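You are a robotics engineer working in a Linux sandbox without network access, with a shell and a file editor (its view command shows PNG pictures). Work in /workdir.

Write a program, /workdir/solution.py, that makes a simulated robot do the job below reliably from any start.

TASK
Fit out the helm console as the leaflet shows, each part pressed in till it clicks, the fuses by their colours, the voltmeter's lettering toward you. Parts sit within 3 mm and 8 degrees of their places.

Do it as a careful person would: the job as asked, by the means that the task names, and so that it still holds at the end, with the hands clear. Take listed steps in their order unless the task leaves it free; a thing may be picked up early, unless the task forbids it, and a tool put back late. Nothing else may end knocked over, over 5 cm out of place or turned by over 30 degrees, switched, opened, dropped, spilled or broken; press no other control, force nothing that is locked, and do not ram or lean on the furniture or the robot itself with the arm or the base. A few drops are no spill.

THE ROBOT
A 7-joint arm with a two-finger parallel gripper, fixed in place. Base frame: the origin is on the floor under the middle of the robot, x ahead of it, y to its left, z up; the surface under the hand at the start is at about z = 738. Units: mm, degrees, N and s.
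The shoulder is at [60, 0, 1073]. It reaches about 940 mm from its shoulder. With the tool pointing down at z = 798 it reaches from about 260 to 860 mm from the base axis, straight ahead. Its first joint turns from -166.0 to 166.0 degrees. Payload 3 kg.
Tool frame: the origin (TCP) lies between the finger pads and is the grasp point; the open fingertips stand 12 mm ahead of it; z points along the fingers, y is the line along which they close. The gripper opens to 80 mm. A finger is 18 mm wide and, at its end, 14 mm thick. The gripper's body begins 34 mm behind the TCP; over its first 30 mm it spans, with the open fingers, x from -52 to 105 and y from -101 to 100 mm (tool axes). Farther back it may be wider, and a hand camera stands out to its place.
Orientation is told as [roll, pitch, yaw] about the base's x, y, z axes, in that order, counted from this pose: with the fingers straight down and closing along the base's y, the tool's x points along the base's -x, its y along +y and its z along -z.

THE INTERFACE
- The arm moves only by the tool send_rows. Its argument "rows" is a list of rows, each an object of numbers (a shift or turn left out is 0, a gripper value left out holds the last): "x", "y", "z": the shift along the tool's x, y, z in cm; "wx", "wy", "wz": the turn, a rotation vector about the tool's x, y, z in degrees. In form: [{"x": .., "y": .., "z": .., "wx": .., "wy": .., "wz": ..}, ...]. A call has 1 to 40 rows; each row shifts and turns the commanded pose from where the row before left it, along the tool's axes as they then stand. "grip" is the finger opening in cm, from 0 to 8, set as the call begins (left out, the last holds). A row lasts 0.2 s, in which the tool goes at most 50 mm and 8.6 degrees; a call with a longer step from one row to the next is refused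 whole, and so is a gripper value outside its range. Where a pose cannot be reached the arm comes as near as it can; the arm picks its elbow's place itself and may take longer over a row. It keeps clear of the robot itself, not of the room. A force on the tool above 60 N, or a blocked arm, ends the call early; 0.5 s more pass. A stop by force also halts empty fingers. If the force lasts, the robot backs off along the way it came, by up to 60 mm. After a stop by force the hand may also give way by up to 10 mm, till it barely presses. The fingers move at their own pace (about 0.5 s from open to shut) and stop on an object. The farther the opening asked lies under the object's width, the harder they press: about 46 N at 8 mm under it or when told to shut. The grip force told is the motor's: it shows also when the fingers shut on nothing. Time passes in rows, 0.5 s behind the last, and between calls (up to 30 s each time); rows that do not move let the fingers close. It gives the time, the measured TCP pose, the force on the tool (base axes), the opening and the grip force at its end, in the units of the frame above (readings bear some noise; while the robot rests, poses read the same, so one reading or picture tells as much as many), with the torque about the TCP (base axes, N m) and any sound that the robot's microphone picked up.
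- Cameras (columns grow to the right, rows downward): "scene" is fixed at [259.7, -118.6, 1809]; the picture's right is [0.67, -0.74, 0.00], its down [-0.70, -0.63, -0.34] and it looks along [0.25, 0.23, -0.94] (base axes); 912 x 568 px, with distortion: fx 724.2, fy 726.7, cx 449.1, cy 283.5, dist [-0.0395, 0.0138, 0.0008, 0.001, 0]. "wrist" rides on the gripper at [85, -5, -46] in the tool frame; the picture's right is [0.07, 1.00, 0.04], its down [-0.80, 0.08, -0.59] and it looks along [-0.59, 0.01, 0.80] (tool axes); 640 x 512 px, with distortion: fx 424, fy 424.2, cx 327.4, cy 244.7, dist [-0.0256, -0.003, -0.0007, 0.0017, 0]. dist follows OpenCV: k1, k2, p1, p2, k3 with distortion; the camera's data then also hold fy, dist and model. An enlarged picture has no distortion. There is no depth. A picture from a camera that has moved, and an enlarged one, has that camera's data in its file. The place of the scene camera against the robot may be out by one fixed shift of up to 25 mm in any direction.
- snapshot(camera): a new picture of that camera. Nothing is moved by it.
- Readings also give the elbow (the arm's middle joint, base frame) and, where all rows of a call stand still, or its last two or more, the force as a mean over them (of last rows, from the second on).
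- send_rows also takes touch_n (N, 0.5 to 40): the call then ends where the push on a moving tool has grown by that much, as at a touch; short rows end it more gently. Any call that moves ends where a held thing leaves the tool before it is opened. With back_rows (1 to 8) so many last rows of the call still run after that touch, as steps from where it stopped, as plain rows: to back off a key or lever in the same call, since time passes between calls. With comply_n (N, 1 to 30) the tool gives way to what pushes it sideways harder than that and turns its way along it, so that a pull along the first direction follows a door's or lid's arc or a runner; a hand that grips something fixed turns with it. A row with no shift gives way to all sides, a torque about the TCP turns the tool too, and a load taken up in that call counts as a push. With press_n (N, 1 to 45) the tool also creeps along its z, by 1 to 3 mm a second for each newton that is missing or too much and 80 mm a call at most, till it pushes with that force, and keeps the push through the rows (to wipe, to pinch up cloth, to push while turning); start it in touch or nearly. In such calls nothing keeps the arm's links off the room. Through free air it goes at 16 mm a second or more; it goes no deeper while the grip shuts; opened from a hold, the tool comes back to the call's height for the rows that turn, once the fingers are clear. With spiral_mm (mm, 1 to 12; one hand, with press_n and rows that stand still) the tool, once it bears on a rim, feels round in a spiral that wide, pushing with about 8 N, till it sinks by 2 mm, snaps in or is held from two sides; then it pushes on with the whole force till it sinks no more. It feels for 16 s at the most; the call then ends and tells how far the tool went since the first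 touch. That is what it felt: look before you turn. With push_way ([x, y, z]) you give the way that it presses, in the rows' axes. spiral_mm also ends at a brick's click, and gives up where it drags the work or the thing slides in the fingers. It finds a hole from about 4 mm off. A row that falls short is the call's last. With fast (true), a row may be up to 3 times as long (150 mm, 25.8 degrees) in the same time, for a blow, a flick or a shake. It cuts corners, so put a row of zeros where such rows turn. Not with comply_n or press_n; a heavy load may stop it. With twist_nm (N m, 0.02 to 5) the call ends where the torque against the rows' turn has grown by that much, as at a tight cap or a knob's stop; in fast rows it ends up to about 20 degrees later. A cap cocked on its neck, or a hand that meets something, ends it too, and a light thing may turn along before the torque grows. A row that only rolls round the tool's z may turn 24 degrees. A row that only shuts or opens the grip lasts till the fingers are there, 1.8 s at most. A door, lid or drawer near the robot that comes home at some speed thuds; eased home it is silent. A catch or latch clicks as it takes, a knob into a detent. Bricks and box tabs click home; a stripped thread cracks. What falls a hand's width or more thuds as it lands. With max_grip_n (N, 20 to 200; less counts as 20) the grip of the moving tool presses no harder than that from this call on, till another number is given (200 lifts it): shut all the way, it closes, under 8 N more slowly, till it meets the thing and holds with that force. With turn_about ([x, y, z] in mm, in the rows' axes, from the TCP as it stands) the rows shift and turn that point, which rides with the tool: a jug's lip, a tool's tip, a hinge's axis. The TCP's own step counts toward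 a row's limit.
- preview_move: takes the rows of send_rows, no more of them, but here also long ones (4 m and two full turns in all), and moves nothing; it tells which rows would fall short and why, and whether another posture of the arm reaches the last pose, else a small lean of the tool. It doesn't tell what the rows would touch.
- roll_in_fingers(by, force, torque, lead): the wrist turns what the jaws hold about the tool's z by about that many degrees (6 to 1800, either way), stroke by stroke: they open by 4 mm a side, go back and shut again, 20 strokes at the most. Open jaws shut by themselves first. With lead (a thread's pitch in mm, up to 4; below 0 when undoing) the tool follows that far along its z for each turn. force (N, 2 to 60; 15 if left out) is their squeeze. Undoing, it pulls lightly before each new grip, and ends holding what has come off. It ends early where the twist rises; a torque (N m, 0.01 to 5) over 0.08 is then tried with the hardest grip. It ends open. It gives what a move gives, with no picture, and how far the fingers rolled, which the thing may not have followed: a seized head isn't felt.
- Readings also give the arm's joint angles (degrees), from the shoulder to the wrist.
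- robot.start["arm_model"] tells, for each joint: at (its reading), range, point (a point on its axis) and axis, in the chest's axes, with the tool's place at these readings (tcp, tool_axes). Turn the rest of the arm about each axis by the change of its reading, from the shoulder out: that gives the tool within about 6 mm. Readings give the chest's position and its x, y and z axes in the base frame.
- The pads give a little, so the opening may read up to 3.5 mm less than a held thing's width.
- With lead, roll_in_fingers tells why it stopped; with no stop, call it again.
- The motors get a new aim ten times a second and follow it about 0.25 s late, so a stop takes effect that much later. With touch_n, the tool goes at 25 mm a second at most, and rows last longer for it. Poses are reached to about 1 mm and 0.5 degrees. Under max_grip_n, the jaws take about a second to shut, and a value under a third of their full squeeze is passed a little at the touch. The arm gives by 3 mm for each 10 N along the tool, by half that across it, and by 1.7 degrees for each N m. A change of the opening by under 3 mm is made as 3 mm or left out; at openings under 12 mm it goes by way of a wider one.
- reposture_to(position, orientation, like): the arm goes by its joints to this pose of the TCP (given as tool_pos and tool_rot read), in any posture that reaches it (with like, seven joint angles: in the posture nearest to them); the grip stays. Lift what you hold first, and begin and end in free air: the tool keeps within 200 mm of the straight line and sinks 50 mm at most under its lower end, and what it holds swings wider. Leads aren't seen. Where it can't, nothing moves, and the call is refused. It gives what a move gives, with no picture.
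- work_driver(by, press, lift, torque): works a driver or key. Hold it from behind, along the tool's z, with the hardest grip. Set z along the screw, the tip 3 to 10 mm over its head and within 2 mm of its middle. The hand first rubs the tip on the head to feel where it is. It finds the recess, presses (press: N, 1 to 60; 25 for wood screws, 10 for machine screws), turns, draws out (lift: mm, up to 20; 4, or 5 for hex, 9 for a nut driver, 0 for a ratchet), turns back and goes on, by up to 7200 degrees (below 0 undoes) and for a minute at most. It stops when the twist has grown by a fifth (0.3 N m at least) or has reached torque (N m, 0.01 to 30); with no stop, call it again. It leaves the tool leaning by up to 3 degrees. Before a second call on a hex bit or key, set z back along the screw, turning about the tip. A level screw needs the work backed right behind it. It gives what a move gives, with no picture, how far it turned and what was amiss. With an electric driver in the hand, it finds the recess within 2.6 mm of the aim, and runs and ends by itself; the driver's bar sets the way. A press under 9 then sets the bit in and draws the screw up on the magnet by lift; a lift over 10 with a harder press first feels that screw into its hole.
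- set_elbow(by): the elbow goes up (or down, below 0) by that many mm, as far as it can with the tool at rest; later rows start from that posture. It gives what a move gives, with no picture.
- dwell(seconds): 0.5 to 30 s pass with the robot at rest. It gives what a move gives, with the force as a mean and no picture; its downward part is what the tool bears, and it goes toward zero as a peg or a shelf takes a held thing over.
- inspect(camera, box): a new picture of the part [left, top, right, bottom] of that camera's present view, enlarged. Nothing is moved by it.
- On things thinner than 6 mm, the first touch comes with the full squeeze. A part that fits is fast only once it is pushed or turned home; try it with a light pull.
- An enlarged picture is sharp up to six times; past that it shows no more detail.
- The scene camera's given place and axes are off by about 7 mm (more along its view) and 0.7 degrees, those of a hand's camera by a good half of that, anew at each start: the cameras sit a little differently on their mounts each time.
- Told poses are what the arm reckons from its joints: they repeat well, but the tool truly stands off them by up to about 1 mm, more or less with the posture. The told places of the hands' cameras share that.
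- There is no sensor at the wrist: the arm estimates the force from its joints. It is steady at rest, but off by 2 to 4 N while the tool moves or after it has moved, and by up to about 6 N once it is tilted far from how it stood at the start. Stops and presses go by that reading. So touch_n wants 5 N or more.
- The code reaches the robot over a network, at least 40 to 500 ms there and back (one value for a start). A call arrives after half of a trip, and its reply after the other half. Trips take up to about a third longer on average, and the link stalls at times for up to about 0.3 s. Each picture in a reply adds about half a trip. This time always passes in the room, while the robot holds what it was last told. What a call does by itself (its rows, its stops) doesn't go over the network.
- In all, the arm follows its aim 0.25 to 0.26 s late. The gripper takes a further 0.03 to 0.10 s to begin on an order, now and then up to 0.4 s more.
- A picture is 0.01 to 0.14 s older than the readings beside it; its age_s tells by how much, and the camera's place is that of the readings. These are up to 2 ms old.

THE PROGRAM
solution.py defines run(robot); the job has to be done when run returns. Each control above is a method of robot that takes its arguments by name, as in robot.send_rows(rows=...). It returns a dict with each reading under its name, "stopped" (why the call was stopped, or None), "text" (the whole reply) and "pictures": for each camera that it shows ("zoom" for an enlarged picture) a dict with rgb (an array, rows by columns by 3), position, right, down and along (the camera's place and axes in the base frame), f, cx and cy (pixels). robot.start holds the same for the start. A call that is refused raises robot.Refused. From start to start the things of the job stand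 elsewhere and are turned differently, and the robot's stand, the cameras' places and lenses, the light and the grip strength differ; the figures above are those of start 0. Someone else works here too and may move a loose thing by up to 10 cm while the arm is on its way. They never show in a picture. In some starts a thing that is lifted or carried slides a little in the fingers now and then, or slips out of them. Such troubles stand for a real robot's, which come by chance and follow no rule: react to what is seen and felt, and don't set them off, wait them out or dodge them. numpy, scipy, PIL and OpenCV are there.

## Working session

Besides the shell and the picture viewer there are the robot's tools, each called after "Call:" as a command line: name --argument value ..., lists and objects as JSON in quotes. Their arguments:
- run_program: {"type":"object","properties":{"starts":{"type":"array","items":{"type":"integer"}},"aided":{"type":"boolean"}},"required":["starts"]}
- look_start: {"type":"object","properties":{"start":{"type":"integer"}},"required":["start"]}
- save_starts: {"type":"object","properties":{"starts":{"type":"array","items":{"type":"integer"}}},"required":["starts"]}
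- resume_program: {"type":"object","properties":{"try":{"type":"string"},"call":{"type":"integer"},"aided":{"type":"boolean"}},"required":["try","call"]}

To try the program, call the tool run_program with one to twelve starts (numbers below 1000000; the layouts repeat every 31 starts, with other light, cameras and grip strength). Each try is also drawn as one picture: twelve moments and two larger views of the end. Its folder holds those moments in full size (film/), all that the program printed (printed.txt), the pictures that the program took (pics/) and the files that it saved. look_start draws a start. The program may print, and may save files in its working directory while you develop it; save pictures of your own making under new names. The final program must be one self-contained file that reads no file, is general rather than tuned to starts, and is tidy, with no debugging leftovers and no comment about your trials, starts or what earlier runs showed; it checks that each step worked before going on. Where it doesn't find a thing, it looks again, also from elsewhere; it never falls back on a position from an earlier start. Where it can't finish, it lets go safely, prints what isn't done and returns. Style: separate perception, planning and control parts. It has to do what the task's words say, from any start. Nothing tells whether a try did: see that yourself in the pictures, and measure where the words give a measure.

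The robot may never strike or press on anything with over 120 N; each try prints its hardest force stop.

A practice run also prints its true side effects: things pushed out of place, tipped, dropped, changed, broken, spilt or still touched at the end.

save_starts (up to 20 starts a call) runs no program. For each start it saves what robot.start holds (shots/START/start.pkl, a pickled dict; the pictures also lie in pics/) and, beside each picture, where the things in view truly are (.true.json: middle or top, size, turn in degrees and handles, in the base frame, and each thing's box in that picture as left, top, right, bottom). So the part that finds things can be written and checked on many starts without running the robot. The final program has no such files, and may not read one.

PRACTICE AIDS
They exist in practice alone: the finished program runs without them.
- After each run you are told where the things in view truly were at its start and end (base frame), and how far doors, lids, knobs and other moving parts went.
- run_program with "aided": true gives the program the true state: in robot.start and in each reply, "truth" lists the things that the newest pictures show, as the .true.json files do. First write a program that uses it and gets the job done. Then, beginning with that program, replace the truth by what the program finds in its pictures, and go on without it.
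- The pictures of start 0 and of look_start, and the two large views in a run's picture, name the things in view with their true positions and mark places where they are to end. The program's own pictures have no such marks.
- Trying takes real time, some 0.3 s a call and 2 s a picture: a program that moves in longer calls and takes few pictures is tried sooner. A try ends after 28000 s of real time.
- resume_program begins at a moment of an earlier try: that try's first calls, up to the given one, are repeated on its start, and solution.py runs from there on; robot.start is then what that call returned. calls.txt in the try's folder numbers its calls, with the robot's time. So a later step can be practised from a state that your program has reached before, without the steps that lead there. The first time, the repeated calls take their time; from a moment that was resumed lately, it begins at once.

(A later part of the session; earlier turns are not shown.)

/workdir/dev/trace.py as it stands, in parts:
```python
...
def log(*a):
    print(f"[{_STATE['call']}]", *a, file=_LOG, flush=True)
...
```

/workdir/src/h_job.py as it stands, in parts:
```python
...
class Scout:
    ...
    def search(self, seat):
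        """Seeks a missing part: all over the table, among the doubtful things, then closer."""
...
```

Call:
run_program --starts '[216,226,227,228,229,230,231,232,233,234,235,236]'

```text
start 216: the program ran to its end; ended at 1702 s after 979 calls; force stops 0; side effects: none; picture: runs/042_start216/film.png
truly, at the start (base frame, mm): lamp rocker middle [537.0, -116.0, 752.0], turned -79.0 degrees; lamp rocker middle [842.0, -48.0, 752.0], turned -134.0 degrees; lamp rocker middle [544.0, 123.0, 752.0], turned -158.0 degrees; horn rocker middle [853.0, -126.0, 752.0], turned 36.0 degrees; voltmeter middle [828.0, 276.0, 755.0], turned 72.0 degrees; power outlet barrel middle [718.0, -382.0, 760.0], turned -163.0 degrees; main switch grip middle [537.0, 300.0, 756.0], turned 178.0 degrees; cube relay middle [818.0, 24.0, 754.0], turned -73.0 degrees; cube relay middle [787.0, 198.0, 754.0], turned 105.0 degrees; terminal boot middle [560.0, 347.0, 750.0], turned 117.0 degrees; terminal boot middle [653.0, 262.0, 750.0], turned -79.0 degrees; blade fuse middle [729.0, -251.0, 743.0], turned 46.0 degrees; blade fuse middle [686.0, -297.0, 743.0], turned 137.0 degrees; blade fuse middle [665.0, -377.0, 743.0], turned -149.0 degrees; blade fuse middle [811.0, -216.0, 743.0], turned 69.0 degrees; blade fuse middle [563.0, -236.0, 755.0], turned 84.0 degrees
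truly, at the end (base frame, mm): lamp rocker middle [641.0, 5.0, 775.0], turned 93.0 degrees; lamp rocker middle [643.0, -40.0, 775.0], turned 93.0 degrees; lamp rocker middle [638.0, 50.0, 775.0], turned 93.0 degrees; horn rocker middle [645.0, -85.0, 775.0], turned -87.0 degrees; voltmeter middle [697.0, 40.0, 776.0], turned -87.0 degrees; power outlet barrel middle [648.0, -147.0, 774.0], turned -12.0 degrees; main switch grip middle [696.0, -36.0, 797.0], turned -87.0 degrees; cube relay middle [764.0, -152.0, 798.0], turned -87.0 degrees; cube relay middle [762.0, -102.0, 798.0], turned -87.0 degrees; terminal boot middle [705.0, -104.0, 798.0], turned 29.0 degrees; terminal boot middle [707.0, -155.0, 798.0], turned -164.0 degrees; blade fuse middle [758.0, -20.0, 794.0], turned -87.0 degrees; blade fuse middle [755.0, 27.0, 794.0], turned -87.0 degrees; blade fuse middle [757.0, 4.0, 794.0], turned -87.0 degrees; blade fuse middle [754.0, 51.0, 794.0], turned -87.0 degrees; blade fuse middle [759.0, -43.0, 794.0], turned -87.0 degrees
All parts are pressed home.

start 226: the program ran to its end; ended at 1504 s after 947 calls; force stops 0; side effects: none; picture: runs/042_start226/film.png
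truly, at the start (base frame, mm): lamp rocker middle [668.0, 315.0, 744.0], turned -93.0 degrees; lamp rocker middle [397.0, 206.0, 744.0], turned -48.0 degrees; lamp rocker middle [671.0, 406.0, 744.0], turned -177.0 degrees; horn rocker middle [509.0, -408.0, 744.0], turned -57.0 degrees; voltmeter middle [718.0, 183.0, 747.0], turned -26.0 degrees; power outlet barrel middle [457.0, 270.0, 753.0], turned -82.0 degrees; main switch grip middle [842.0, 252.0, 749.0], turned 6.0 degrees; cube relay middle [417.0, -125.0, 747.0], turned 106.0 degrees; cube relay middle [404.0, -11.0, 747.0], turned -55.0 degrees; terminal boot middle [550.0, 294.0, 742.0], turned -133.0 degrees; terminal boot middle [732.0, 321.0, 742.0], turned -19.0 degrees; blade fuse middle [359.0, -296.0, 734.0], turned -31.0 degrees; blade fuse middle [433.0, -187.0, 734.0], turned 2.0 degrees; blade fuse middle [381.0, -346.0, 734.0], turned -73.0 degrees; blade fuse middle [710.0, -193.0, 734.0], turned 56.0 degrees; blade fuse middle [574.0, -326.0, 734.0], turned -177.0 degrees
truly, at the end (base frame, mm): lamp rocker middle [511.0, 86.0, 770.0], turned 84.0 degrees; lamp rocker middle [516.0, 134.0, 770.0], turned -97.0 degrees; lamp rocker middle [506.0, 37.0, 770.0], turned 83.0 degrees; horn rocker middle [500.0, -12.0, 770.0], turned -96.0 degrees; voltmeter middle [578.0, 114.0, 771.0], turned -96.0 degrees; power outlet barrel middle [493.0, -80.0, 768.0], turned 93.0 degrees; main switch grip middle [564.0, 31.0, 794.0], turned 84.0 degrees; cube relay middle [624.0, -50.0, 795.0], turned -96.0 degrees; cube relay middle [617.0, -106.0, 795.0], turned -96.0 degrees; terminal boot middle [561.0, -43.0, 795.0], turned 40.0 degrees; terminal boot middle [555.0, -98.0, 795.0], turned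 158.0 degrees; blade fuse middle [633.0, 39.0, 790.0], turned -96.0 degrees; blade fuse middle [639.0, 90.0, 790.0], turned -96.0 degrees; blade fuse middle [636.0, 64.0, 790.0], turned -96.0 degrees; blade fuse middle [641.0, 115.0, 790.0], turned -96.0 degrees; blade fuse middle [631.0, 14.0, 790.0], turned -96.0 degrees
black relay: there is no room for the hand
black relay: the part slipped out of the fingers
red switch grip: the part did not come along
All parts are pressed home.

start 227: the program ran to its end; ended at 1744 s after 1000 calls; force stops 1, the hardest at 165 N; side effects: none; picture: runs/042_start227/film.png
truly, at the start (base frame, mm): lamp rocker middle [651.0, 318.0, 749.0], turned -96.0 degrees; lamp rocker middle [28.0, 668.0, 749.0], turned -131.0 degrees; lamp rocker middle [213.0, 463.0, 749.0], turned 126.0 degrees; horn rocker middle [138.0, 562.0, 749.0], turned 173.0 degrees; voltmeter middle [206.0, 780.0, 752.0], turned 139.0 degrees; power outlet barrel middle [257.0, 599.0, 757.0], turned 71.0 degrees; main switch grip middle [504.0, 251.0, 753.0], turned 84.0 degrees; cube relay middle [302.0, 697.0, 751.0], turned -70.0 degrees; cube relay middle [196.0, 720.0, 751.0], turned 113.0 degrees; terminal boot middle [329.0, 651.0, 747.0], turned -5.0 degrees; terminal boot middle [129.0, 655.0, 747.0], turned 172.0 degrees; blade fuse middle [742.0, 316.0, 740.0], turned 88.0 degrees; blade fuse middle [601.0, 341.0, 740.0], turned 118.0 degrees; blade fuse middle [485.0, 118.0, 740.0], turned -175.0 degrees; blade fuse middle [378.0, 209.0, 740.0], turned -64.0 degrees; blade fuse middle [558.0, 208.0, 740.0], turned -108.0 degrees
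truly, at the end (base frame, mm): lamp rocker middle [331.0, 445.0, 772.0], turned 137.0 degrees; lamp rocker middle [298.0, 476.0, 772.0], turned 137.0 degrees; lamp rocker middle [364.0, 414.0, 772.0], turned 137.0 degrees; horn rocker middle [396.0, 383.0, 772.0], turned -43.0 degrees; voltmeter middle [347.0, 510.0, 773.0], turned -43.0 degrees; power outlet barrel middle [442.0, 341.0, 771.0], turned -62.0 degrees; main switch grip middle [400.0, 454.0, 794.0], turned -43.0 degrees; cube relay middle [530.0, 418.0, 796.0], turned -44.0 degrees; cube relay middle [493.0, 453.0, 796.0], turned -43.0 degrees; terminal boot middle [453.0, 411.0, 795.0], turned 161.0 degrees; terminal boot middle [490.0, 376.0, 795.0], turned 39.0 degrees; blade fuse middle [381.0, 557.0, 791.0], turned -43.0 degrees; blade fuse middle [398.0, 542.0, 792.0], turned -43.0 degrees; blade fuse middle [415.0, 526.0, 792.0], turned -43.0 degrees; blade fuse middle [432.0, 509.0, 791.0], turned 137.0 degrees; blade fuse middle [450.0, 493.0, 791.0], turned -43.0 degrees
red fuse: the part has clung to the fingers
All parts are pressed home.

start 228: the program ran to its end; ended at 1740 s after 972 calls; force stops 0; side effects: none; picture: runs/042_start228/film.png
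truly, at the start (base frame, mm): lamp rocker middle [600.0, 493.0, 760.0], turned 89.0 degrees; lamp rocker middle [208.0, 576.0, 760.0], turned -31.0 degrees; lamp rocker middle [172.0, 519.0, 760.0], turned 157.0 degrees; horn rocker middle [304.0, 322.0, 760.0], turned -143.0 degrees; voltmeter middle [279.0, 618.0, 763.0], turned -54.0 degrees; power outlet barrel middle [393.0, 721.0, 768.0], turned 170.0 degrees; main switch grip middle [760.0, 374.0, 764.0], turned -65.0 degrees; cube relay middle [196.0, 438.0, 762.0], turned -15.0 degrees; cube relay middle [566.0, 66.0, 762.0], turned -163.0 degrees; terminal boot middle [380.0, 586.0, 758.0], turned 152.0 degrees; terminal boot middle [518.0, 518.0, 758.0], turned -30.0 degrees; blade fuse middle [704.0, 121.0, 751.0], turned 78.0 degrees; blade fuse middle [437.0, 155.0, 751.0], turned 6.0 degrees; blade fuse middle [805.0, 87.0, 751.0], turned 13.0 degrees; blade fuse middle [520.0, 213.0, 751.0], turned -161.0 degrees; blade fuse middle [604.0, 184.0, 751.0], turned 138.0 degrees
truly, at the end (base frame, mm): lamp rocker middle [440.0, 363.0, 784.0], turned -42.0 degrees; lamp rocker middle [372.0, 424.0, 784.0], turned -42.0 degrees; lamp rocker middle [406.0, 393.0, 784.0], turned 138.0 degrees; horn rocker middle [474.0, 332.0, 784.0], turned -42.0 degrees; voltmeter middle [421.0, 460.0, 785.0], turned -42.0 degrees; power outlet barrel middle [521.0, 289.0, 782.0], turned 129.0 degrees; main switch grip middle [476.0, 404.0, 806.0], turned 138.0 degrees; cube relay middle [609.0, 370.0, 808.0], turned -42.0 degrees; cube relay middle [571.0, 404.0, 808.0], turned -42.0 degrees; terminal boot middle [531.0, 361.0, 807.0], turned 19.0 degrees; terminal boot middle [570.0, 326.0, 807.0], turned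 168.0 degrees; blade fuse middle [508.0, 461.0, 803.0], turned -42.0 degrees; blade fuse middle [473.0, 493.0, 803.0], turned -42.0 degrees; blade fuse middle [490.0, 477.0, 803.0], turned -42.0 degrees; blade fuse middle [455.0, 509.0, 803.0], turned -42.0 degrees; blade fuse middle [526.0, 445.0, 803.0], turned -42.0 degrees
All parts are pressed home.

start 229: the program ran to its end; ended at 1901 s after 985 calls; force stops 0; side effects: none; picture: runs/042_start229/film.png
truly, at the start (base frame, mm): lamp rocker middle [216.0, 340.0, 750.0], turned 80.0 degrees; lamp rocker middle [85.0, 540.0, 750.0], turned -87.0 degrees; lamp rocker middle [378.0, 628.0, 750.0], turned -145.0 degrees; horn rocker middle [189.0, 486.0, 750.0], turned -25.0 degrees; voltmeter middle [140.0, 628.0, 753.0], turned -45.0 degrees; power outlet barrel middle [265.0, 579.0, 758.0], turned -80.0 degrees; main switch grip middle [451.0, 106.0, 754.0], turned -158.0 degrees; cube relay middle [167.0, 763.0, 752.0], turned -178.0 degrees; cube relay middle [-61.0, 599.0, 752.0], turned 66.0 degrees; terminal boot middle [292.0, 741.0, 748.0], turned -128.0 degrees; terminal boot middle [570.0, 370.0, 748.0], turned -148.0 degrees; blade fuse middle [709.0, 103.0, 740.0], turned 96.0 degrees; blade fuse middle [323.0, 191.0, 740.0], turned 48.0 degrees; blade fuse middle [546.0, 73.0, 740.0], turned -154.0 degrees; blade fuse middle [364.0, 160.0, 740.0], turned -85.0 degrees; blade fuse middle [628.0, 281.0, 740.0], turned 36.0 degrees
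truly, at the end (base frame, mm): lamp rocker middle [345.0, 346.0, 774.0], turned 136.0 degrees; lamp rocker middle [311.0, 379.0, 774.0], turned -44.0 degrees; lamp rocker middle [277.0, 412.0, 774.0], turned -44.0 degrees; horn rocker middle [379.0, 314.0, 774.0], turned -44.0 degrees; voltmeter middle [329.0, 447.0, 775.0], turned -44.0 degrees; power outlet barrel middle [426.0, 268.0, 773.0], turned 145.0 degrees; main switch grip middle [383.0, 388.0, 797.0], turned 136.0 degrees; cube relay middle [519.0, 348.0, 798.0], turned -44.0 degrees; cube relay middle [480.0, 386.0, 798.0], turned -44.0 degrees; terminal boot middle [439.0, 342.0, 798.0], turned 98.0 degrees; terminal boot middle [477.0, 305.0, 798.0], turned 109.0 degrees; blade fuse middle [365.0, 496.0, 794.0], turned -44.0 degrees; blade fuse middle [383.0, 479.0, 794.0], turned -45.0 degrees; blade fuse middle [400.0, 462.0, 794.0], turned -45.0 degrees; blade fuse middle [418.0, 445.0, 794.0], turned -44.0 degrees; blade fuse middle [436.0, 428.0, 794.0], turned -44.0 degrees
blue fuse: the part has moved
black rocker: the part slipped out of the fingers
All parts are pressed home.

start 230: the program ran to its end; ended at 1395 s after 908 calls; force stops 2, the hardest at 71 N; side effects: none; picture: runs/042_start230/film.png
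truly, at the start (base frame, mm): lamp rocker middle [377.0, 510.0, 752.0], turned -13.0 degrees; lamp rocker middle [329.0, 269.0, 752.0], turned 180.0 degrees; lamp rocker middle [592.0, 466.0, 752.0], turned 83.0 degrees; horn rocker middle [319.0, 698.0, 752.0], turned 95.0 degrees; voltmeter middle [470.0, 138.0, 754.0], turned 133.0 degrees; power outlet barrel middle [221.0, 360.0, 759.0], turned 174.0 degrees; main switch grip middle [100.0, 605.0, 756.0], turned 44.0 degrees; cube relay middle [311.0, 419.0, 754.0], turned 122.0 degrees; cube relay middle [515.0, 652.0, 754.0], turned -156.0 degrees; terminal boot middle [388.0, 188.0, 750.0], turned 79.0 degrees; terminal boot middle [287.0, 592.0, 750.0], turned 92.0 degrees; blade fuse middle [658.0, 158.0, 755.0], turned 131.0 degrees; blade fuse middle [714.0, 91.0, 755.0], turned 131.0 degrees; blade fuse middle [645.0, -74.0, 742.0], turned -28.0 degrees; blade fuse middle [441.0, 194.0, 742.0], turned -131.0 degrees; blade fuse middle [508.0, 50.0, 742.0], turned 90.0 degrees
truly, at the end (base frame, mm): lamp rocker middle [390.0, 372.0, 775.0], turned 130.0 degrees; lamp rocker middle [419.0, 338.0, 775.0], turned -50.0 degrees; lamp rocker middle [447.0, 304.0, 775.0], turned 130.0 degrees; horn rocker middle [476.0, 270.0, 775.0], turned -50.0 degrees; voltmeter middle [442.0, 400.0, 776.0], turned -50.0 degrees; power outlet barrel middle [516.0, 223.0, 773.0], turned 3.0 degrees; main switch grip middle [487.0, 339.0, 796.0], turned 130.0 degrees; cube relay middle [578.0, 327.0, 797.0], turned -50.0 degrees; cube relay middle [611.0, 289.0, 797.0], turned -50.0 degrees; terminal boot middle [535.0, 291.0, 797.0], turned -60.0 degrees; terminal boot middle [567.0, 252.0, 797.0], turned -77.0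 degrees; blade fuse middle [526.0, 389.0, 793.0], turned -50.0 degrees; blade fuse middle [496.0, 425.0, 793.0], turned -50.0 degrees; blade fuse middle [511.0, 407.0, 793.0], turned -50.0 degrees; blade fuse middle [481.0, 443.0, 793.0], turned -50.0 degrees; blade fuse middle [541.0, 372.0, 793.0], turned -50.0 degrees
All parts are pressed home.

start 231: the program ran to its end; ended at 1555 s after 930 calls; force stops 0; side effects: none; picture: runs/042_start231/film.png
truly, at the start (base frame, mm): lamp rocker middle [51.0, 483.0, 747.0], turned 135.0 degrees; lamp rocker middle [462.0, 155.0, 747.0], turned -60.0 degrees; lamp rocker middle [377.0, 202.0, 747.0], turned 1.0 degrees; horn rocker middle [249.0, 756.0, 747.0], turned -88.0 degrees; voltmeter middle [370.0, 768.0, 749.0], turned -73.0 degrees; power outlet barrel middle [182.0, 478.0, 755.0], turned 51.0 degrees; main switch grip middle [609.0, 347.0, 751.0], turned 53.0 degrees; cube relay middle [274.0, 600.0, 749.0], turned 97.0 degrees; cube relay middle [201.0, 550.0, 749.0], turned -175.0 degrees; terminal boot middle [378.0, 586.0, 745.0], turned -151.0 degrees; terminal boot middle [122.0, 679.0, 745.0], turned -137.0 degrees; blade fuse middle [651.0, 74.0, 737.0], turned 30.0 degrees; blade fuse middle [641.0, 279.0, 737.0], turned -119.0 degrees; blade fuse middle [681.0, 262.0, 737.0], turned -120.0 degrees; blade fuse middle [553.0, 144.0, 737.0], turned -139.0 degrees; blade fuse middle [531.0, 47.0, 750.0], turned 125.0 degrees
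truly, at the end (base frame, mm): lamp rocker middle [300.0, 424.0, 772.0], turned 137.0 degrees; lamp rocker middle [335.0, 391.0, 772.0], turned 137.0 degrees; lamp rocker middle [371.0, 358.0, 772.0], turned 137.0 degrees; horn rocker middle [406.0, 326.0, 772.0], turned -43.0 degrees; voltmeter middle [353.0, 461.0, 773.0], turned -43.0 degrees; power outlet barrel middle [456.0, 280.0, 770.0], turned -112.0 degrees; main switch grip middle [409.0, 401.0, 795.0], turned -43.0 degrees; cube relay middle [549.0, 363.0, 796.0], turned -43.0 degrees; cube relay middle [509.0, 401.0, 796.0], turned -43.0 degrees; terminal boot middle [467.0, 355.0, 796.0], turned -12.0 degrees; terminal boot middle [507.0, 318.0, 796.0], turned 60.0 degrees; blade fuse middle [388.0, 512.0, 792.0], turned 137.0 degrees; blade fuse middle [407.0, 495.0, 792.0], turned -44.0 degrees; blade fuse middle [425.0, 477.0, 792.0], turned -43.0 degrees; blade fuse middle [444.0, 460.0, 792.0], turned -43.0 degrees; blade fuse middle [462.0, 443.0, 792.0], turned -43.0 degrees
blue fuse: the part has moved
All parts are pressed home.

start 232: the program ran to its end; ended at 1622 s after 985 calls; force stops 0; side effects: none; picture: runs/042_start232/film.png
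truly, at the start (base frame, mm): lamp rocker middle [66.0, 390.0, 758.0], turned 99.0 degrees; lamp rocker middle [354.0, 372.0, 758.0], turned 57.0 degrees; lamp rocker middle [-155.0, 757.0, 758.0], turned -42.0 degrees; horn rocker middle [9.0, 824.0, 758.0], turned 133.0 degrees; voltmeter middle [-136.0, 594.0, 760.0], turned -43.0 degrees; power outlet barrel middle [-116.0, 467.0, 766.0], turned 175.0 degrees; main switch grip middle [223.0, 361.0, 762.0], turned -78.0 degrees; cube relay middle [39.0, 513.0, 760.0], turned 163.0 degrees; cube relay middle [-58.0, 658.0, 760.0], turned -20.0 degrees; terminal boot middle [293.0, 382.0, 756.0], turned 52.0 degrees; terminal boot middle [37.0, 629.0, 756.0], turned -32.0 degrees; blade fuse middle [631.0, 580.0, 749.0], turned 176.0 degrees; blade fuse middle [441.0, 586.0, 749.0], turned 66.0 degrees; blade fuse middle [593.0, 585.0, 749.0], turned -136.0 degrees; blade fuse middle [500.0, 587.0, 749.0], turned 173.0 degrees; blade fuse middle [541.0, 613.0, 749.0], turned 129.0 degrees
truly, at the end (base frame, mm): lamp rocker middle [234.0, 481.0, 781.0], turned -3.0 degrees; lamp rocker middle [145.0, 485.0, 781.0], turned 177.0 degrees; lamp rocker middle [190.0, 483.0, 781.0], turned -3.0 degrees; horn rocker middle [279.0, 479.0, 781.0], turned -3.0 degrees; voltmeter middle [160.0, 543.0, 782.0], turned -3.0 degrees; power outlet barrel middle [341.0, 476.0, 779.0], turned 21.0 degrees; main switch grip middle [236.0, 534.0, 803.0], turned -3.0 degrees; cube relay middle [357.0, 590.0, 804.0], turned -3.0 degrees; cube relay middle [307.0, 593.0, 804.0], turned -3.0 degrees; terminal boot middle [304.0, 536.0, 804.0], turned 20.0 degrees; terminal boot middle [354.0, 533.0, 804.0], turned -64.0 degrees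; blade fuse middle [225.0, 596.0, 800.0], turned -3.0 degrees; blade fuse middle [179.0, 599.0, 800.0], turned -3.0 degrees; blade fuse middle [202.0, 598.0, 800.0], turned -3.0 degrees; blade fuse middle [155.0, 600.0, 800.0], turned -3.0 degrees; blade fuse middle [248.0, 595.0, 800.0], turned -3.0 degrees
All parts are pressed home.

start 233: the program ran to its end; ended at 1328 s after 864 calls; force stops 0; side effects: none; picture: runs/042_start233/film.png
truly, at the start (base frame, mm): lamp rocker middle [120.0, 523.0, 747.0], turned 12.0 degrees; lamp rocker middle [644.0, 556.0, 747.0], turned 55.0 degrees; lamp rocker middle [-61.0, 665.0, 747.0], turned 11.0 degrees; horn rocker middle [37.0, 601.0, 747.0], turned -67.0 degrees; voltmeter middle [134.0, 727.0, 750.0], turned -96.0 degrees; power outlet barrel middle [203.0, 391.0, 755.0], turned -65.0 degrees; main switch grip middle [158.0, 833.0, 751.0], turned -68.0 degrees; cube relay middle [528.0, 501.0, 749.0], turned 14.0 degrees; cube relay middle [44.0, 694.0, 749.0], turned 17.0 degrees; terminal boot middle [71.0, 422.0, 745.0], turned 34.0 degrees; terminal boot middle [126.0, 611.0, 745.0], turned -46.0 degrees; blade fuse middle [677.0, 282.0, 738.0], turned 12.0 degrees; blade fuse middle [483.0, 436.0, 738.0], turned -143.0 degrees; blade fuse middle [543.0, 190.0, 738.0], turned -9.0 degrees; blade fuse middle [494.0, 376.0, 738.0], turned -158.0 degrees; blade fuse middle [385.0, 295.0, 738.0], turned 165.0 degrees
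truly, at the end (base frame, mm): lamp rocker middle [205.0, 520.0, 770.0], turned 138.0 degrees; lamp rocker middle [238.0, 490.0, 770.0], turned -42.0 degrees; lamp rocker middle [271.0, 460.0, 770.0], turned 139.0 degrees; horn rocker middle [305.0, 431.0, 770.0], turned -42.0 degrees; voltmeter middle [253.0, 555.0, 771.0], turned -42.0 degrees; power outlet barrel middle [351.0, 390.0, 768.0], turned -110.0 degrees; main switch grip middle [306.0, 501.0, 792.0], turned 139.0 degrees; cube relay middle [435.0, 469.0, 793.0], turned -42.0 degrees; cube relay middle [398.0, 502.0, 793.0], turned -42.0 degrees; terminal boot middle [360.0, 460.0, 793.0], turned -9.0 degrees; terminal boot middle [397.0, 426.0, 793.0], turned -95.0 degrees; blade fuse middle [285.0, 603.0, 789.0], turned -42.0 degrees; blade fuse middle [302.0, 587.0, 789.0], turned -42.0 degrees; blade fuse middle [320.0, 572.0, 789.0], turned -42.0 degrees; blade fuse middle [337.0, 556.0, 789.0], turned -41.0 degrees; blade fuse middle [354.0, 541.0, 789.0], turned -42.0 degrees
black rocker: the robot refused a move
black rocker: the robot refused a move
All parts are pressed home.

start 234: the program ran to its end; ended at 1559 s after 1003 calls; force stops 0; side effects: none; picture: runs/042_start234/film.png
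truly, at the start (base frame, mm): lamp rocker middle [398.0, 303.0, 750.0], turned -148.0 degrees; lamp rocker middle [421.0, 391.0, 750.0], turned 142.0 degrees; lamp rocker middle [623.0, 250.0, 750.0], turned -139.0 degrees; horn rocker middle [406.0, 116.0, 750.0], turned 176.0 degrees; voltmeter middle [698.0, 357.0, 752.0], turned 19.0 degrees; power outlet barrel middle [650.0, 440.0, 757.0], turned 127.0 degrees; main switch grip middle [703.0, 165.0, 754.0], turned 82.0 degrees; cube relay middle [806.0, 346.0, 752.0], turned -40.0 degrees; cube relay middle [743.0, 13.0, 752.0], turned 131.0 degrees; terminal boot middle [381.0, 36.0, 748.0], turned 98.0 degrees; terminal boot middle [496.0, 440.0, 748.0], turned -73.0 degrees; blade fuse middle [610.0, -251.0, 740.0], turned -88.0 degrees; blade fuse middle [669.0, -186.0, 740.0], turned 33.0 degrees; blade fuse middle [437.0, -301.0, 740.0], turned 77.0 degrees; blade fuse middle [454.0, -157.0, 740.0], turned -34.0 degrees; blade fuse middle [713.0, -150.0, 740.0], turned -116.0 degrees
truly, at the end (base frame, mm): lamp rocker middle [515.0, 119.0, 773.0], turned 91.0 degrees; lamp rocker middle [516.0, 74.0, 773.0], turned 91.0 degrees; lamp rocker middle [517.0, 29.0, 773.0], turned 91.0 degrees; horn rocker middle [518.0, -17.0, 773.0], turned -89.0 degrees; voltmeter middle [574.0, 107.0, 774.0], turned -89.0 degrees; power outlet barrel middle [519.0, -80.0, 771.0], turned 40.0 degrees; main switch grip middle [571.0, 31.0, 795.0], turned -89.0 degrees; cube relay middle [635.0, -37.0, 796.0], turned -89.0 degrees; cube relay middle [636.0, -88.0, 796.0], turned -89.0 degrees; terminal boot middle [577.0, -38.0, 796.0], turned 100.0 degrees; terminal boot middle [578.0, -89.0, 796.0], turned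 -162.0 degrees; blade fuse middle [631.0, 116.0, 792.0], turned -89.0 degrees; blade fuse middle [632.0, 93.0, 792.0], turned -89.0 degrees; blade fuse middle [632.0, 69.0, 792.0], turned -89.0 degrees; blade fuse middle [633.0, 46.0, 792.0], turned -88.0 degrees; blade fuse middle [634.0, 22.0, 792.0], turned -90.0 degrees
red fuse: the part is not as it was seen
All parts are pressed home.

start 235: the program ran to its end; ended at 908 s after 540 calls; force stops 0; side effects: none; picture: runs/042_start235/film.png
truly, at the start (base frame, mm): lamp rocker middle [231.0, 441.0, 760.0], turned -128.0 degrees; lamp rocker middle [346.0, 386.0, 760.0], turned 113.0 degrees; lamp rocker middle [509.0, 735.0, 760.0], turned 37.0 degrees; horn rocker middle [226.0, 564.0, 760.0], turned -11.0 degrees; voltmeter middle [443.0, 252.0, 763.0], turned 57.0 degrees; power outlet barrel middle [319.0, 776.0, 768.0], turned -120.0 degrees; main switch grip middle [575.0, 574.0, 764.0], turned 82.0 degrees; cube relay middle [323.0, 610.0, 762.0], turned 103.0 degrees; cube relay middle [462.0, 524.0, 762.0], turned -125.0 degrees; terminal boot middle [434.0, 552.0, 759.0], turned -15.0 degrees; terminal boot middle [867.0, 245.0, 759.0], turned -140.0 degrees; blade fuse middle [709.0, 160.0, 751.0], turned -67.0 degrees; blade fuse middle [637.0, 206.0, 751.0], turned -66.0 degrees; blade fuse middle [557.0, 91.0, 751.0], turned 97.0 degrees; blade fuse middle [574.0, 165.0, 751.0], turned -46.0 degrees; blade fuse middle [614.0, 100.0, 751.0], turned 9.0 degrees
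truly, at the end (base frame, mm): lamp rocker middle [231.0, 441.0, 760.0], turned -128.0 degrees; lamp rocker middle [346.0, 386.0, 760.0], turned 113.0 degrees; lamp rocker middle [509.0, 735.0, 760.0], turned 37.0 degrees; horn rocker middle [226.0, 564.0, 760.0], turned -11.0 degrees; voltmeter middle [443.0, 252.0, 763.0], turned 57.0 degrees; power outlet barrel middle [319.0, 776.0, 768.0], turned -120.0 degrees; main switch grip middle [575.0, 574.0, 764.0], turned 82.0 degrees; cube relay middle [323.0, 610.0, 762.0], turned 103.0 degrees; cube relay middle [462.0, 524.0, 762.0], turned -125.0 degrees; terminal boot middle [434.0, 552.0, 759.0], turned -15.0 degrees; terminal boot middle [632.0, 132.0, 759.0], turned -142.0 degrees; blade fuse middle [590.0, 457.0, 802.0], turned -47.0 degrees; blade fuse middle [559.0, 491.0, 802.0], turned -48.0 degrees; blade fuse middle [575.0, 474.0, 802.0], turned -48.0 degrees; blade fuse middle [543.0, 508.0, 802.0], turned -47.0 degrees; blade fuse middle [606.0, 440.0, 802.0], turned -47.0 degrees
red fuse: the part is not as it was seen
clear cover: the part has moved
clear cover: the part has moved
Not fitted: clear cover, black relay, black relay, red switch grip, black voltmeter, red boot, black boot, black rocker, black rocker, black rocker, red rocker, black outlet

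start 236: the program ran to its end; ended at 1557 s after 938 calls; force stops 0; side effects: none; picture: runs/042_start236/film.png
truly, at the start (base frame, mm): lamp rocker middle [376.0, 786.0, 749.0], turned 170.0 degrees; lamp rocker middle [189.0, 423.0, 749.0], turned 125.0 degrees; lamp rocker middle [577.0, 355.0, 749.0], turned -82.0 degrees; horn rocker middle [288.0, 728.0, 749.0], turned 19.0 degrees; voltmeter middle [216.0, 312.0, 752.0], turned -59.0 degrees; power outlet barrel middle [-47.0, 690.0, 758.0], turned -89.0 degrees; main switch grip middle [135.0, 551.0, 754.0], turned -105.0 degrees; cube relay middle [127.0, 454.0, 751.0], turned -38.0 degrees; cube relay middle [244.0, 606.0, 751.0], turned -61.0 degrees; terminal boot middle [146.0, 636.0, 747.0], turned -113.0 degrees; terminal boot middle [60.0, 727.0, 747.0], turned 89.0 degrees; blade fuse middle [570.0, 123.0, 739.0], turned -63.0 degrees; blade fuse middle [339.0, 160.0, 739.0], turned 115.0 degrees; blade fuse middle [673.0, 209.0, 739.0], turned -47.0 degrees; blade fuse middle [377.0, 215.0, 739.0], turned 0.0 degrees; blade fuse middle [618.0, 220.0, 739.0], turned -128.0 degrees
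truly, at the end (base frame, mm): lamp rocker middle [316.0, 392.0, 774.0], turned 134.0 degrees; lamp rocker middle [282.0, 428.0, 774.0], turned 134.0 degrees; lamp rocker middle [249.0, 463.0, 774.0], turned 133.0 degrees; horn rocker middle [349.0, 357.0, 774.0], turned -46.0 degrees; voltmeter middle [304.0, 497.0, 775.0], turned -46.0 degrees; power outlet barrel middle [396.0, 308.0, 773.0], turned 136.0 degrees; main switch grip middle [357.0, 433.0, 798.0], turned -46.0 degrees; cube relay middle [495.0, 387.0, 799.0], turned -46.0 degrees; cube relay middle [457.0, 426.0, 799.0], turned -47.0 degrees; terminal boot middle [412.0, 383.0, 799.0], turned -159.0 degrees; terminal boot middle [450.0, 344.0, 799.0], turned -49.0 degrees; blade fuse middle [395.0, 491.0, 795.0], turned -46.0 degrees; blade fuse middle [361.0, 527.0, 795.0], turned -46.0 degrees; blade fuse middle [378.0, 509.0, 795.0], turned -46.0 degrees; blade fuse middle [343.0, 546.0, 795.0], turned -47.0 degrees; blade fuse middle [413.0, 472.0, 795.0], turned -46.0 degrees
All parts are pressed home.
```

```bash
cd /workdir; grep -n "passed its limit" runs/042*/log.txt | sed 's/(the readings.*stop)//; s/the force on the tool passed its limit//' | cut -c1-200; c=$(grep "165 N" runs/042_start227/log.txt | head -1 | sed 's/^\[\([0-9]*\)\].*/\1/'); W=170 dev/lg 042_start227 $((c-32)) $((c+14))
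```

```text
runs/042_start227/log.txt:213:[197]     send  [438.6 501.1 806.7] F [ 0.4  1.6 -0.5] gap 24.1 stopped in row 3:  at 165 N  
runs/042_start230/log.txt:166:[156]     send  [526.3 389.3 804.7] F [-2.3 -0.9  3.2] gap 17.3 stopped in row 5:  at 63 N  {'heard': 'snap'}
runs/042_start230/log.txt:331:[298]     send  [496.7 424.  804.2] F [ 0.1 -1.   2. ] gap 17.3 stopped in row 3:  at 71 N  {'heard': 'snap'}
[165] send [395.8 212.3 814.5] F [0.6 -1.5 -1.5] gap 29.9 
[166] send {'grip': 0.0} [396. 212.4 814.4] F [1. -1.2 -1.8] gap 0.0 
[166] END set_down None
[166] ADD red fuse [146. -180. -36.8] 1.5 [1. 0. 0.]
[166] PLAN red fuse [330.2 129.6 -36.9] up [1. -0. 0.] (False, 'w', 18, 'lean', 0, 0, 'cost', ([0.8, 0. , 0. , 7.4]), 'proud', 0.0) 2.0 s
[166] PLAN red fuse [146. -180. -36.8] up [1. 0. 0.] (True, 'w', 18, 'lean', 49, 33, 'cost', ([3.3, 0.1, 1. , 4.5]), 'proud', 0.0) 0.7 s
[166] BEGIN take
[167] send {'grip': 3.01} [396. 212.4 814.4] F [0.9 -1.2 -1.8] gap 29.9 
[168] repo [413.9 183. 812.1] F [-0.4 -1.1 -0.7] gap 29.9 
[170] CONFIRM fuse True [-0.4 -1.1 -0. -0. -0. 0.]
[171] send {'grip': 3.01} [414. 182.8 812.2] F [-0.1 -1.1 -0.7] gap 29.9 
[172] send {'touch_n': 8} [406.1 195.8 778.6] F [1.5 -0.1 0.5] gap 29.9 
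[173] send {'touch_n': 7} [400.5 204.1 755.2] F [1.7 0.6 0.4] gap 29.9 
[174] CONFIRM fuse True [-0. -0.3 0. 0. -0. 0.3]
[175] send {'touch_n': 6} [400.7 203.9 752.8] F [2.4 0.6 -0.4] gap 29.9 @ 6: touch 
[176] send {'grip': 0.0} [400.6 203.9 752.9] F [2.4 0.7 -0.4] gap 18.0 
[177] INHAND [0. -0.3 0. -0.1 0.1 0.2] origin [-0.3 -0.1 0.] 0.93
[178] send [400.6 203.6 762.7] F [0.4 -0.6 -3.7] gap 18.0 
[179] send [413.4 180.8 812.] F [1.4 0.5 -2.6] gap 18.0 
[179] END take None
[179] BEGIN insert
[180] repo [439.8 501.6 863.] F [1.3 0. -1.9] gap 18.0 
[181] CONSOLE [0.2 0.7 -0.3]
[182] INHAND [-0.1 -0.2 0.1 0. -0.3 0.2] origin [-0.1 0.3 0.] 0.95
[182] HOME [439.5 502.5 804.1] red fuse lean 33 proud 0.0 entry 6.5
[183] send {'touch_n': 9} [439.2 502.6 818.4] F [0.3 1.1 1.1] gap 18.0 
[184] send {'touch_n': 7} [439.6 503. 810.5] F [0.4 0.5 3.6] gap 18.0 @ 10: touch 
[185] send [439.5 502.8 809.8] F [-0.6 1.5 7.3] gap 18.0 
[186] send [439.4 502.8 809.3] F [-0.5 -0.3 11.6] gap 18.0 
[187] send [439.5 502.7 808.] F [0.9 1.4 13.6] gap 18.0 
[188] send [439.5 502.7 807.9] F [-0.1 0.1 16.7] gap 18.0 
[189] send [439.5 502.9 807.9] F [0. 0.8 3.8] gap 18.0 
[189] TAP fuse [439.5 502.5 804.1] below rim 2.7
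[190] send [439.5 502.8 807.9] F [-0.5 1.6 9.5] gap 18.0 
[191] send [439.5 502.7 807.9] F [0.4 1.5 14.8] gap 18.0 
[192] send [439.5 502.7 807.5] F [-0.8 0.4 18.4] gap 18.0 
[193] send [439.6 502.5 807.] F [1.3 2.4 20.1] gap 18.0 
[194] send [439.3 502.1 803.8] F [1.5 1.2 17.2] gap 18.0 {'heard': 'snap'}
[195] send [439.2 502.3 803.9] F [-0.6 0.9 3.] gap 18.0 
[196] send {'grip': 2.41} [439.7 502.1 803.4] F [3. -0.8 -0.5] gap 27.4 
[197] send [438.6 501.1 806.7] F [0.4 1.6 -0.5] gap 24.1 @ 3: the force on the tool passed its limit at 165 N (the readings are from after the stop) 
[198] send {'grip': 0.0} [439.2 501.1 804.8] F [3.6 0.7 -0.8] gap 17.6 
[198] SETBACK the part has clung to the fingers
[198] BEGIN set_down
[199] repo [437.6 500.8 894.9] F [0.3 -1.2 -2.2] gap 17.6 {'heard': 'pop'}
[200] repo [502. 168.9 812.1] F [2. 2. 0.2] gap 17.6 
[202] INHAND [-0. -0.9 0.1 0.4 -0.1 -0.1] origin [-0.3 -0.9 -0.1] 0.64
[203] send {'touch_n': 8} [478.5 179.4 763.2] F [1.6 -1.4 1.3] gap 17.6 
[204] send {'touch_n': 6} [478.5 179. 752.9] F [2.3 -0.4 2.3] gap 17.6 @ 10: touch 
[205] send {'grip': 3.01} [478.5 179. 753.] F [2.4 0.1 0.6] gap 29.9 
[206] send [504.3 170.4 812.7] F [-1.1 1.6 -0.7] gap 29.9 
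[207] send {'grip': 0.0} [504.2 170.5 812.4] F [-1.1 1.6 -0.8] gap 0.0 
[207] END set_down None
[207] SCAN [218.4 -156.1 -36.9] ()
[208] repo [512.4 214.7 950.4] F [-0.6 -0.2 -1.] gap 0.0 
[210] ADD red fuse [221.6 -154. -37.] 1.78 [1. 0. 0.]
[210] PLAN red fuse [330.2 129.6 -36.9] up [1. -0. 0.] (False, 'w', 18, 'lean', 0, 0, 'cost', ([0.8, 0. , 0. , 8.4]), 'proud', 0.0) 2.1 s
[210] PLAN red fuse [221.6 -154. -37.] up [1. 0. 0.] (True, 'w', 18, 'lean', 49, 33, 'cost', ([3.4, 0.8, 2. , 6.2]), 'proud', 0.0) 0.6 s
[210] BEGIN take
[211] send {'grip': 3.01} [512.4 214.6 950.5] F [-0.4 0. -1.] gap 29.9 
```

```bash
cd /workdir; grep -v "     send\|     repo" runs/042_start235/log.txt | tail -42 | cut -c1-190; grep "ADD clear" runs/042_start235/log.txt
```

```text
[476] CONFIRM cover True [-0.1 -0.   0.  -0.   0.   0.4]
[479] CONFIRM cover True [-15.1   9.8  -0.    0.   -0.    0. ]
[480] SETBACK the part has moved
[480] SCAN [152.  143.4 -25.3] ()
[483] ADD None None [176.5 162.  -16.3] 0.0 [ 48. 148.  90.]
[483] SCAN [-526.  -120.   -38.8] (400, (-60, 60))
[486] ADD None None [-538.8  138.4  -16.2] 0.0 [61.7 14.9 90. ]
[486] SCAN [-526.   168.   -38.8] (400, (-60, 60))
[486] SCAN [-238.   168.   -38.8] (400, (-60, 60))
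[488] SCAN [-238.  -120.   -38.8] (400, (-60, 60))
[490] SCAN [  50.  -120.   -38.8] (400, (-60, 60))
[492] SCAN [ 50.  168.  -38.8] (400, (-60, 60))
[494] SCAN [338.  168.  -38.8] (400, (-60, 60))
[496] SCAN [ 338.  -120.   -38.8] (400, (-60, 60))
[498] SCAN [-649.5   86.2  -16.2] (240,)
[498] SCAN [304.1 235.1 -26.4] (240,)
[498] SCAN [-489.6   -0.1  -16.2] (240,)
[501] ADD None None [-491.     0.6  -16.2] 0.0 [61.2 40.4 90. ]
[502] ADD None None [-557.1  130.4  -16.2] 0.0 [60.7 55.7 90. ]
[503] ADD None None [-638.4   81.   -17.5] 0.0 [43.4 28.7 84.8]
[503] SCAN [-574.3  -72.5  -16.2] (240,)
[506] ADD None None [-574.1  -73.2  -16.2] 0.0 [93.9 23.5 90. ]
[506] SCAN [-641.4  -51.1  -16.2] (240,)
[509] ADD None None [-641.4  -51.7  -16.2] 0.0 [96.8 30.4 90. ]
[509] SCAN [253.4  23.4 -33. ] (240,)
[513] ADD white fuse card [253.6  23.5 -33. ] 1.63 [-0. -0.  1.]
[513] SCAN [167.  123.7 -16.3] (240,)
[515] SCAN [176.5 162.  -16.3] (240,)
[518] ADD clear cover [169.2 148.1 -25.3] 1.52 [-0. -0.  1.]
[518] PLAN clear cover [169.2 148.1 -25.3] up [-0. -0.  1.] None 4.6 s
[518] BEGIN take
[522] CONFIRM boot True [-0.2  0.6  0.   0.  -0.   1.1]
[526] CONFIRM boot True [-0.3 -0.5  0.   0.  -0.  -0.9]
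[528] INHAND [-0.2 -0.1 -0.6 -0.  -0.1  0. ] origin [ 0.1 -0.   0.7] 0.95
[530] END take None
[530] BEGIN set_down
[533] INHAND [ 0.1  0.1  0.4 -0.   0.4  0. ] origin [-0.1  0.1 -0.4] 0.97
[538] END set_down None
[538] ADD black boot [ 239.  -130.   -29.1] 1.5 [0. 0. 1.]
[538] PLAN clear cover [169.2 148.1 -25.3] up [-0. -0.  1.] None 4.9 s
[538] SEAT clear cover False
[540] cpu 183.01572651
[429] ADD clear cover [169.1 147.8 -25.3] 1.54 [-0. -0.  1.]
[472] ADD clear cover [169.5 147.9 -25.3] 1.5 [-0. -0.  1.]
[518] ADD clear cover [169.2 148.1 -25.3] 1.52 [-0. -0.  1.]
```

```bash
cd /workdir; python3 - <<'EOF'
import glob,re
n=0
for f in sorted(glob.glob('/workdir/runs/0[34]*/log.txt')):
    L=open(f).read().split('\n')
    for i,l in enumerate(L):
        g=re.search(r"'grip': ([\d.]+)}.*gap ([\d.]+)",l)
        if g and float(g.group(1))>0:
            n+=1
            if abs(float(g.group(1))*10-float(g.group(2)))>1.2: print(f.split('/')[-2],l[:150].replace('the force on the tool passed its limit',''),'||',re.search(r'gap.*',L[i+1]).group(0)[:60] if 'gap' in L[i+1] else '')
print(n)
EOF
sed -n 192,200p runs/042_start227/calls.txt; cat dev/rs; ls dev
```

```text
030_start185 [696]     send {'grip': 5.43} [ 725.6  -60.9 1097.5] F [-2.3  0.2  0.7] gap 55.5   || gap 55.5  
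037_start201 [203]     send {'grip': 2.4} [233.9 596.2 810.3] F [2.2 3.9 0.8] gap 27.0   || gap 23.2 stopped in row 4: the held thing left the tool 
042_start227 [196]     send {'grip': 2.41} [439.7 502.1 803.4] F [ 3.  -0.8 -0.5] gap 27.4   || gap 24.1 stopped in row 3: the force on the tool passed its 
5083
192 317.7 s send_rows
193 319.1 s send_rows
194 320.2 s send_rows
195 322.4 s send_rows
196 323.5 s send_rows
197 324.8 s send_rows
198 326.1 s send_rows
199 328.1 s reposture_to
200 332.6 s reposture_to
#!/bin/bash
# rs run call : build a solution that resumes the job from a checkpoint
f=$(ls /workdir/runs/$1*/ck$(printf %04d $2).pkl)
cat > /tmp/exp.py <<EOT
def run(robot):
    job, *extra = restore(robot, '$f')
    job.work(); job.leave(); job.report()
    log('cpu', _time.process_time())
EOT
cd /workdir; python3 dev/build.py abcdefgh dev/trace.py /tmp/exp.py
base0.py
build.py
ck.py
console0.pkl
consoles.pkl
dims.py
dims2.py
e1.py
e2.py
e3.py
e4.py
e60.py
ed.py
edge0.py
fd.py
fd2.py
ft.py
ih.py
inject.py
inst.pkl
lat.py
lg
load.py
mont.py
ortho0.py
pic.py
replay.py
rs
sm
t1.py
t10.py
t11.py
t12.py
t13.py
t14.py
t15.py
t16.py
t17.py
t18.py
t2.py
t20.py
t21.py
t22.py
t23.py
t3.py
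t30.py
t31.py
t32.py
t33.py
t34.py
t35.py
t36.py
t37.py
t38.py
t4.py
t40.py
t41.py
t42.py
t43.py
t44.py
t45.py
t46.py
t47.py
t48.py
t49.py
t5.py
t50.py
t51.py
t52.py
t6.py
t60.py
t61.py
t62.py
t63.py
t7.py
t8.py
t9.py
t_conf.py
t_conf2.py
t_rake.py
taps.py
trace.py
x1.py
x2.py
x3.py
x4.py
zooms0.pkl
zooms1.pkl
```

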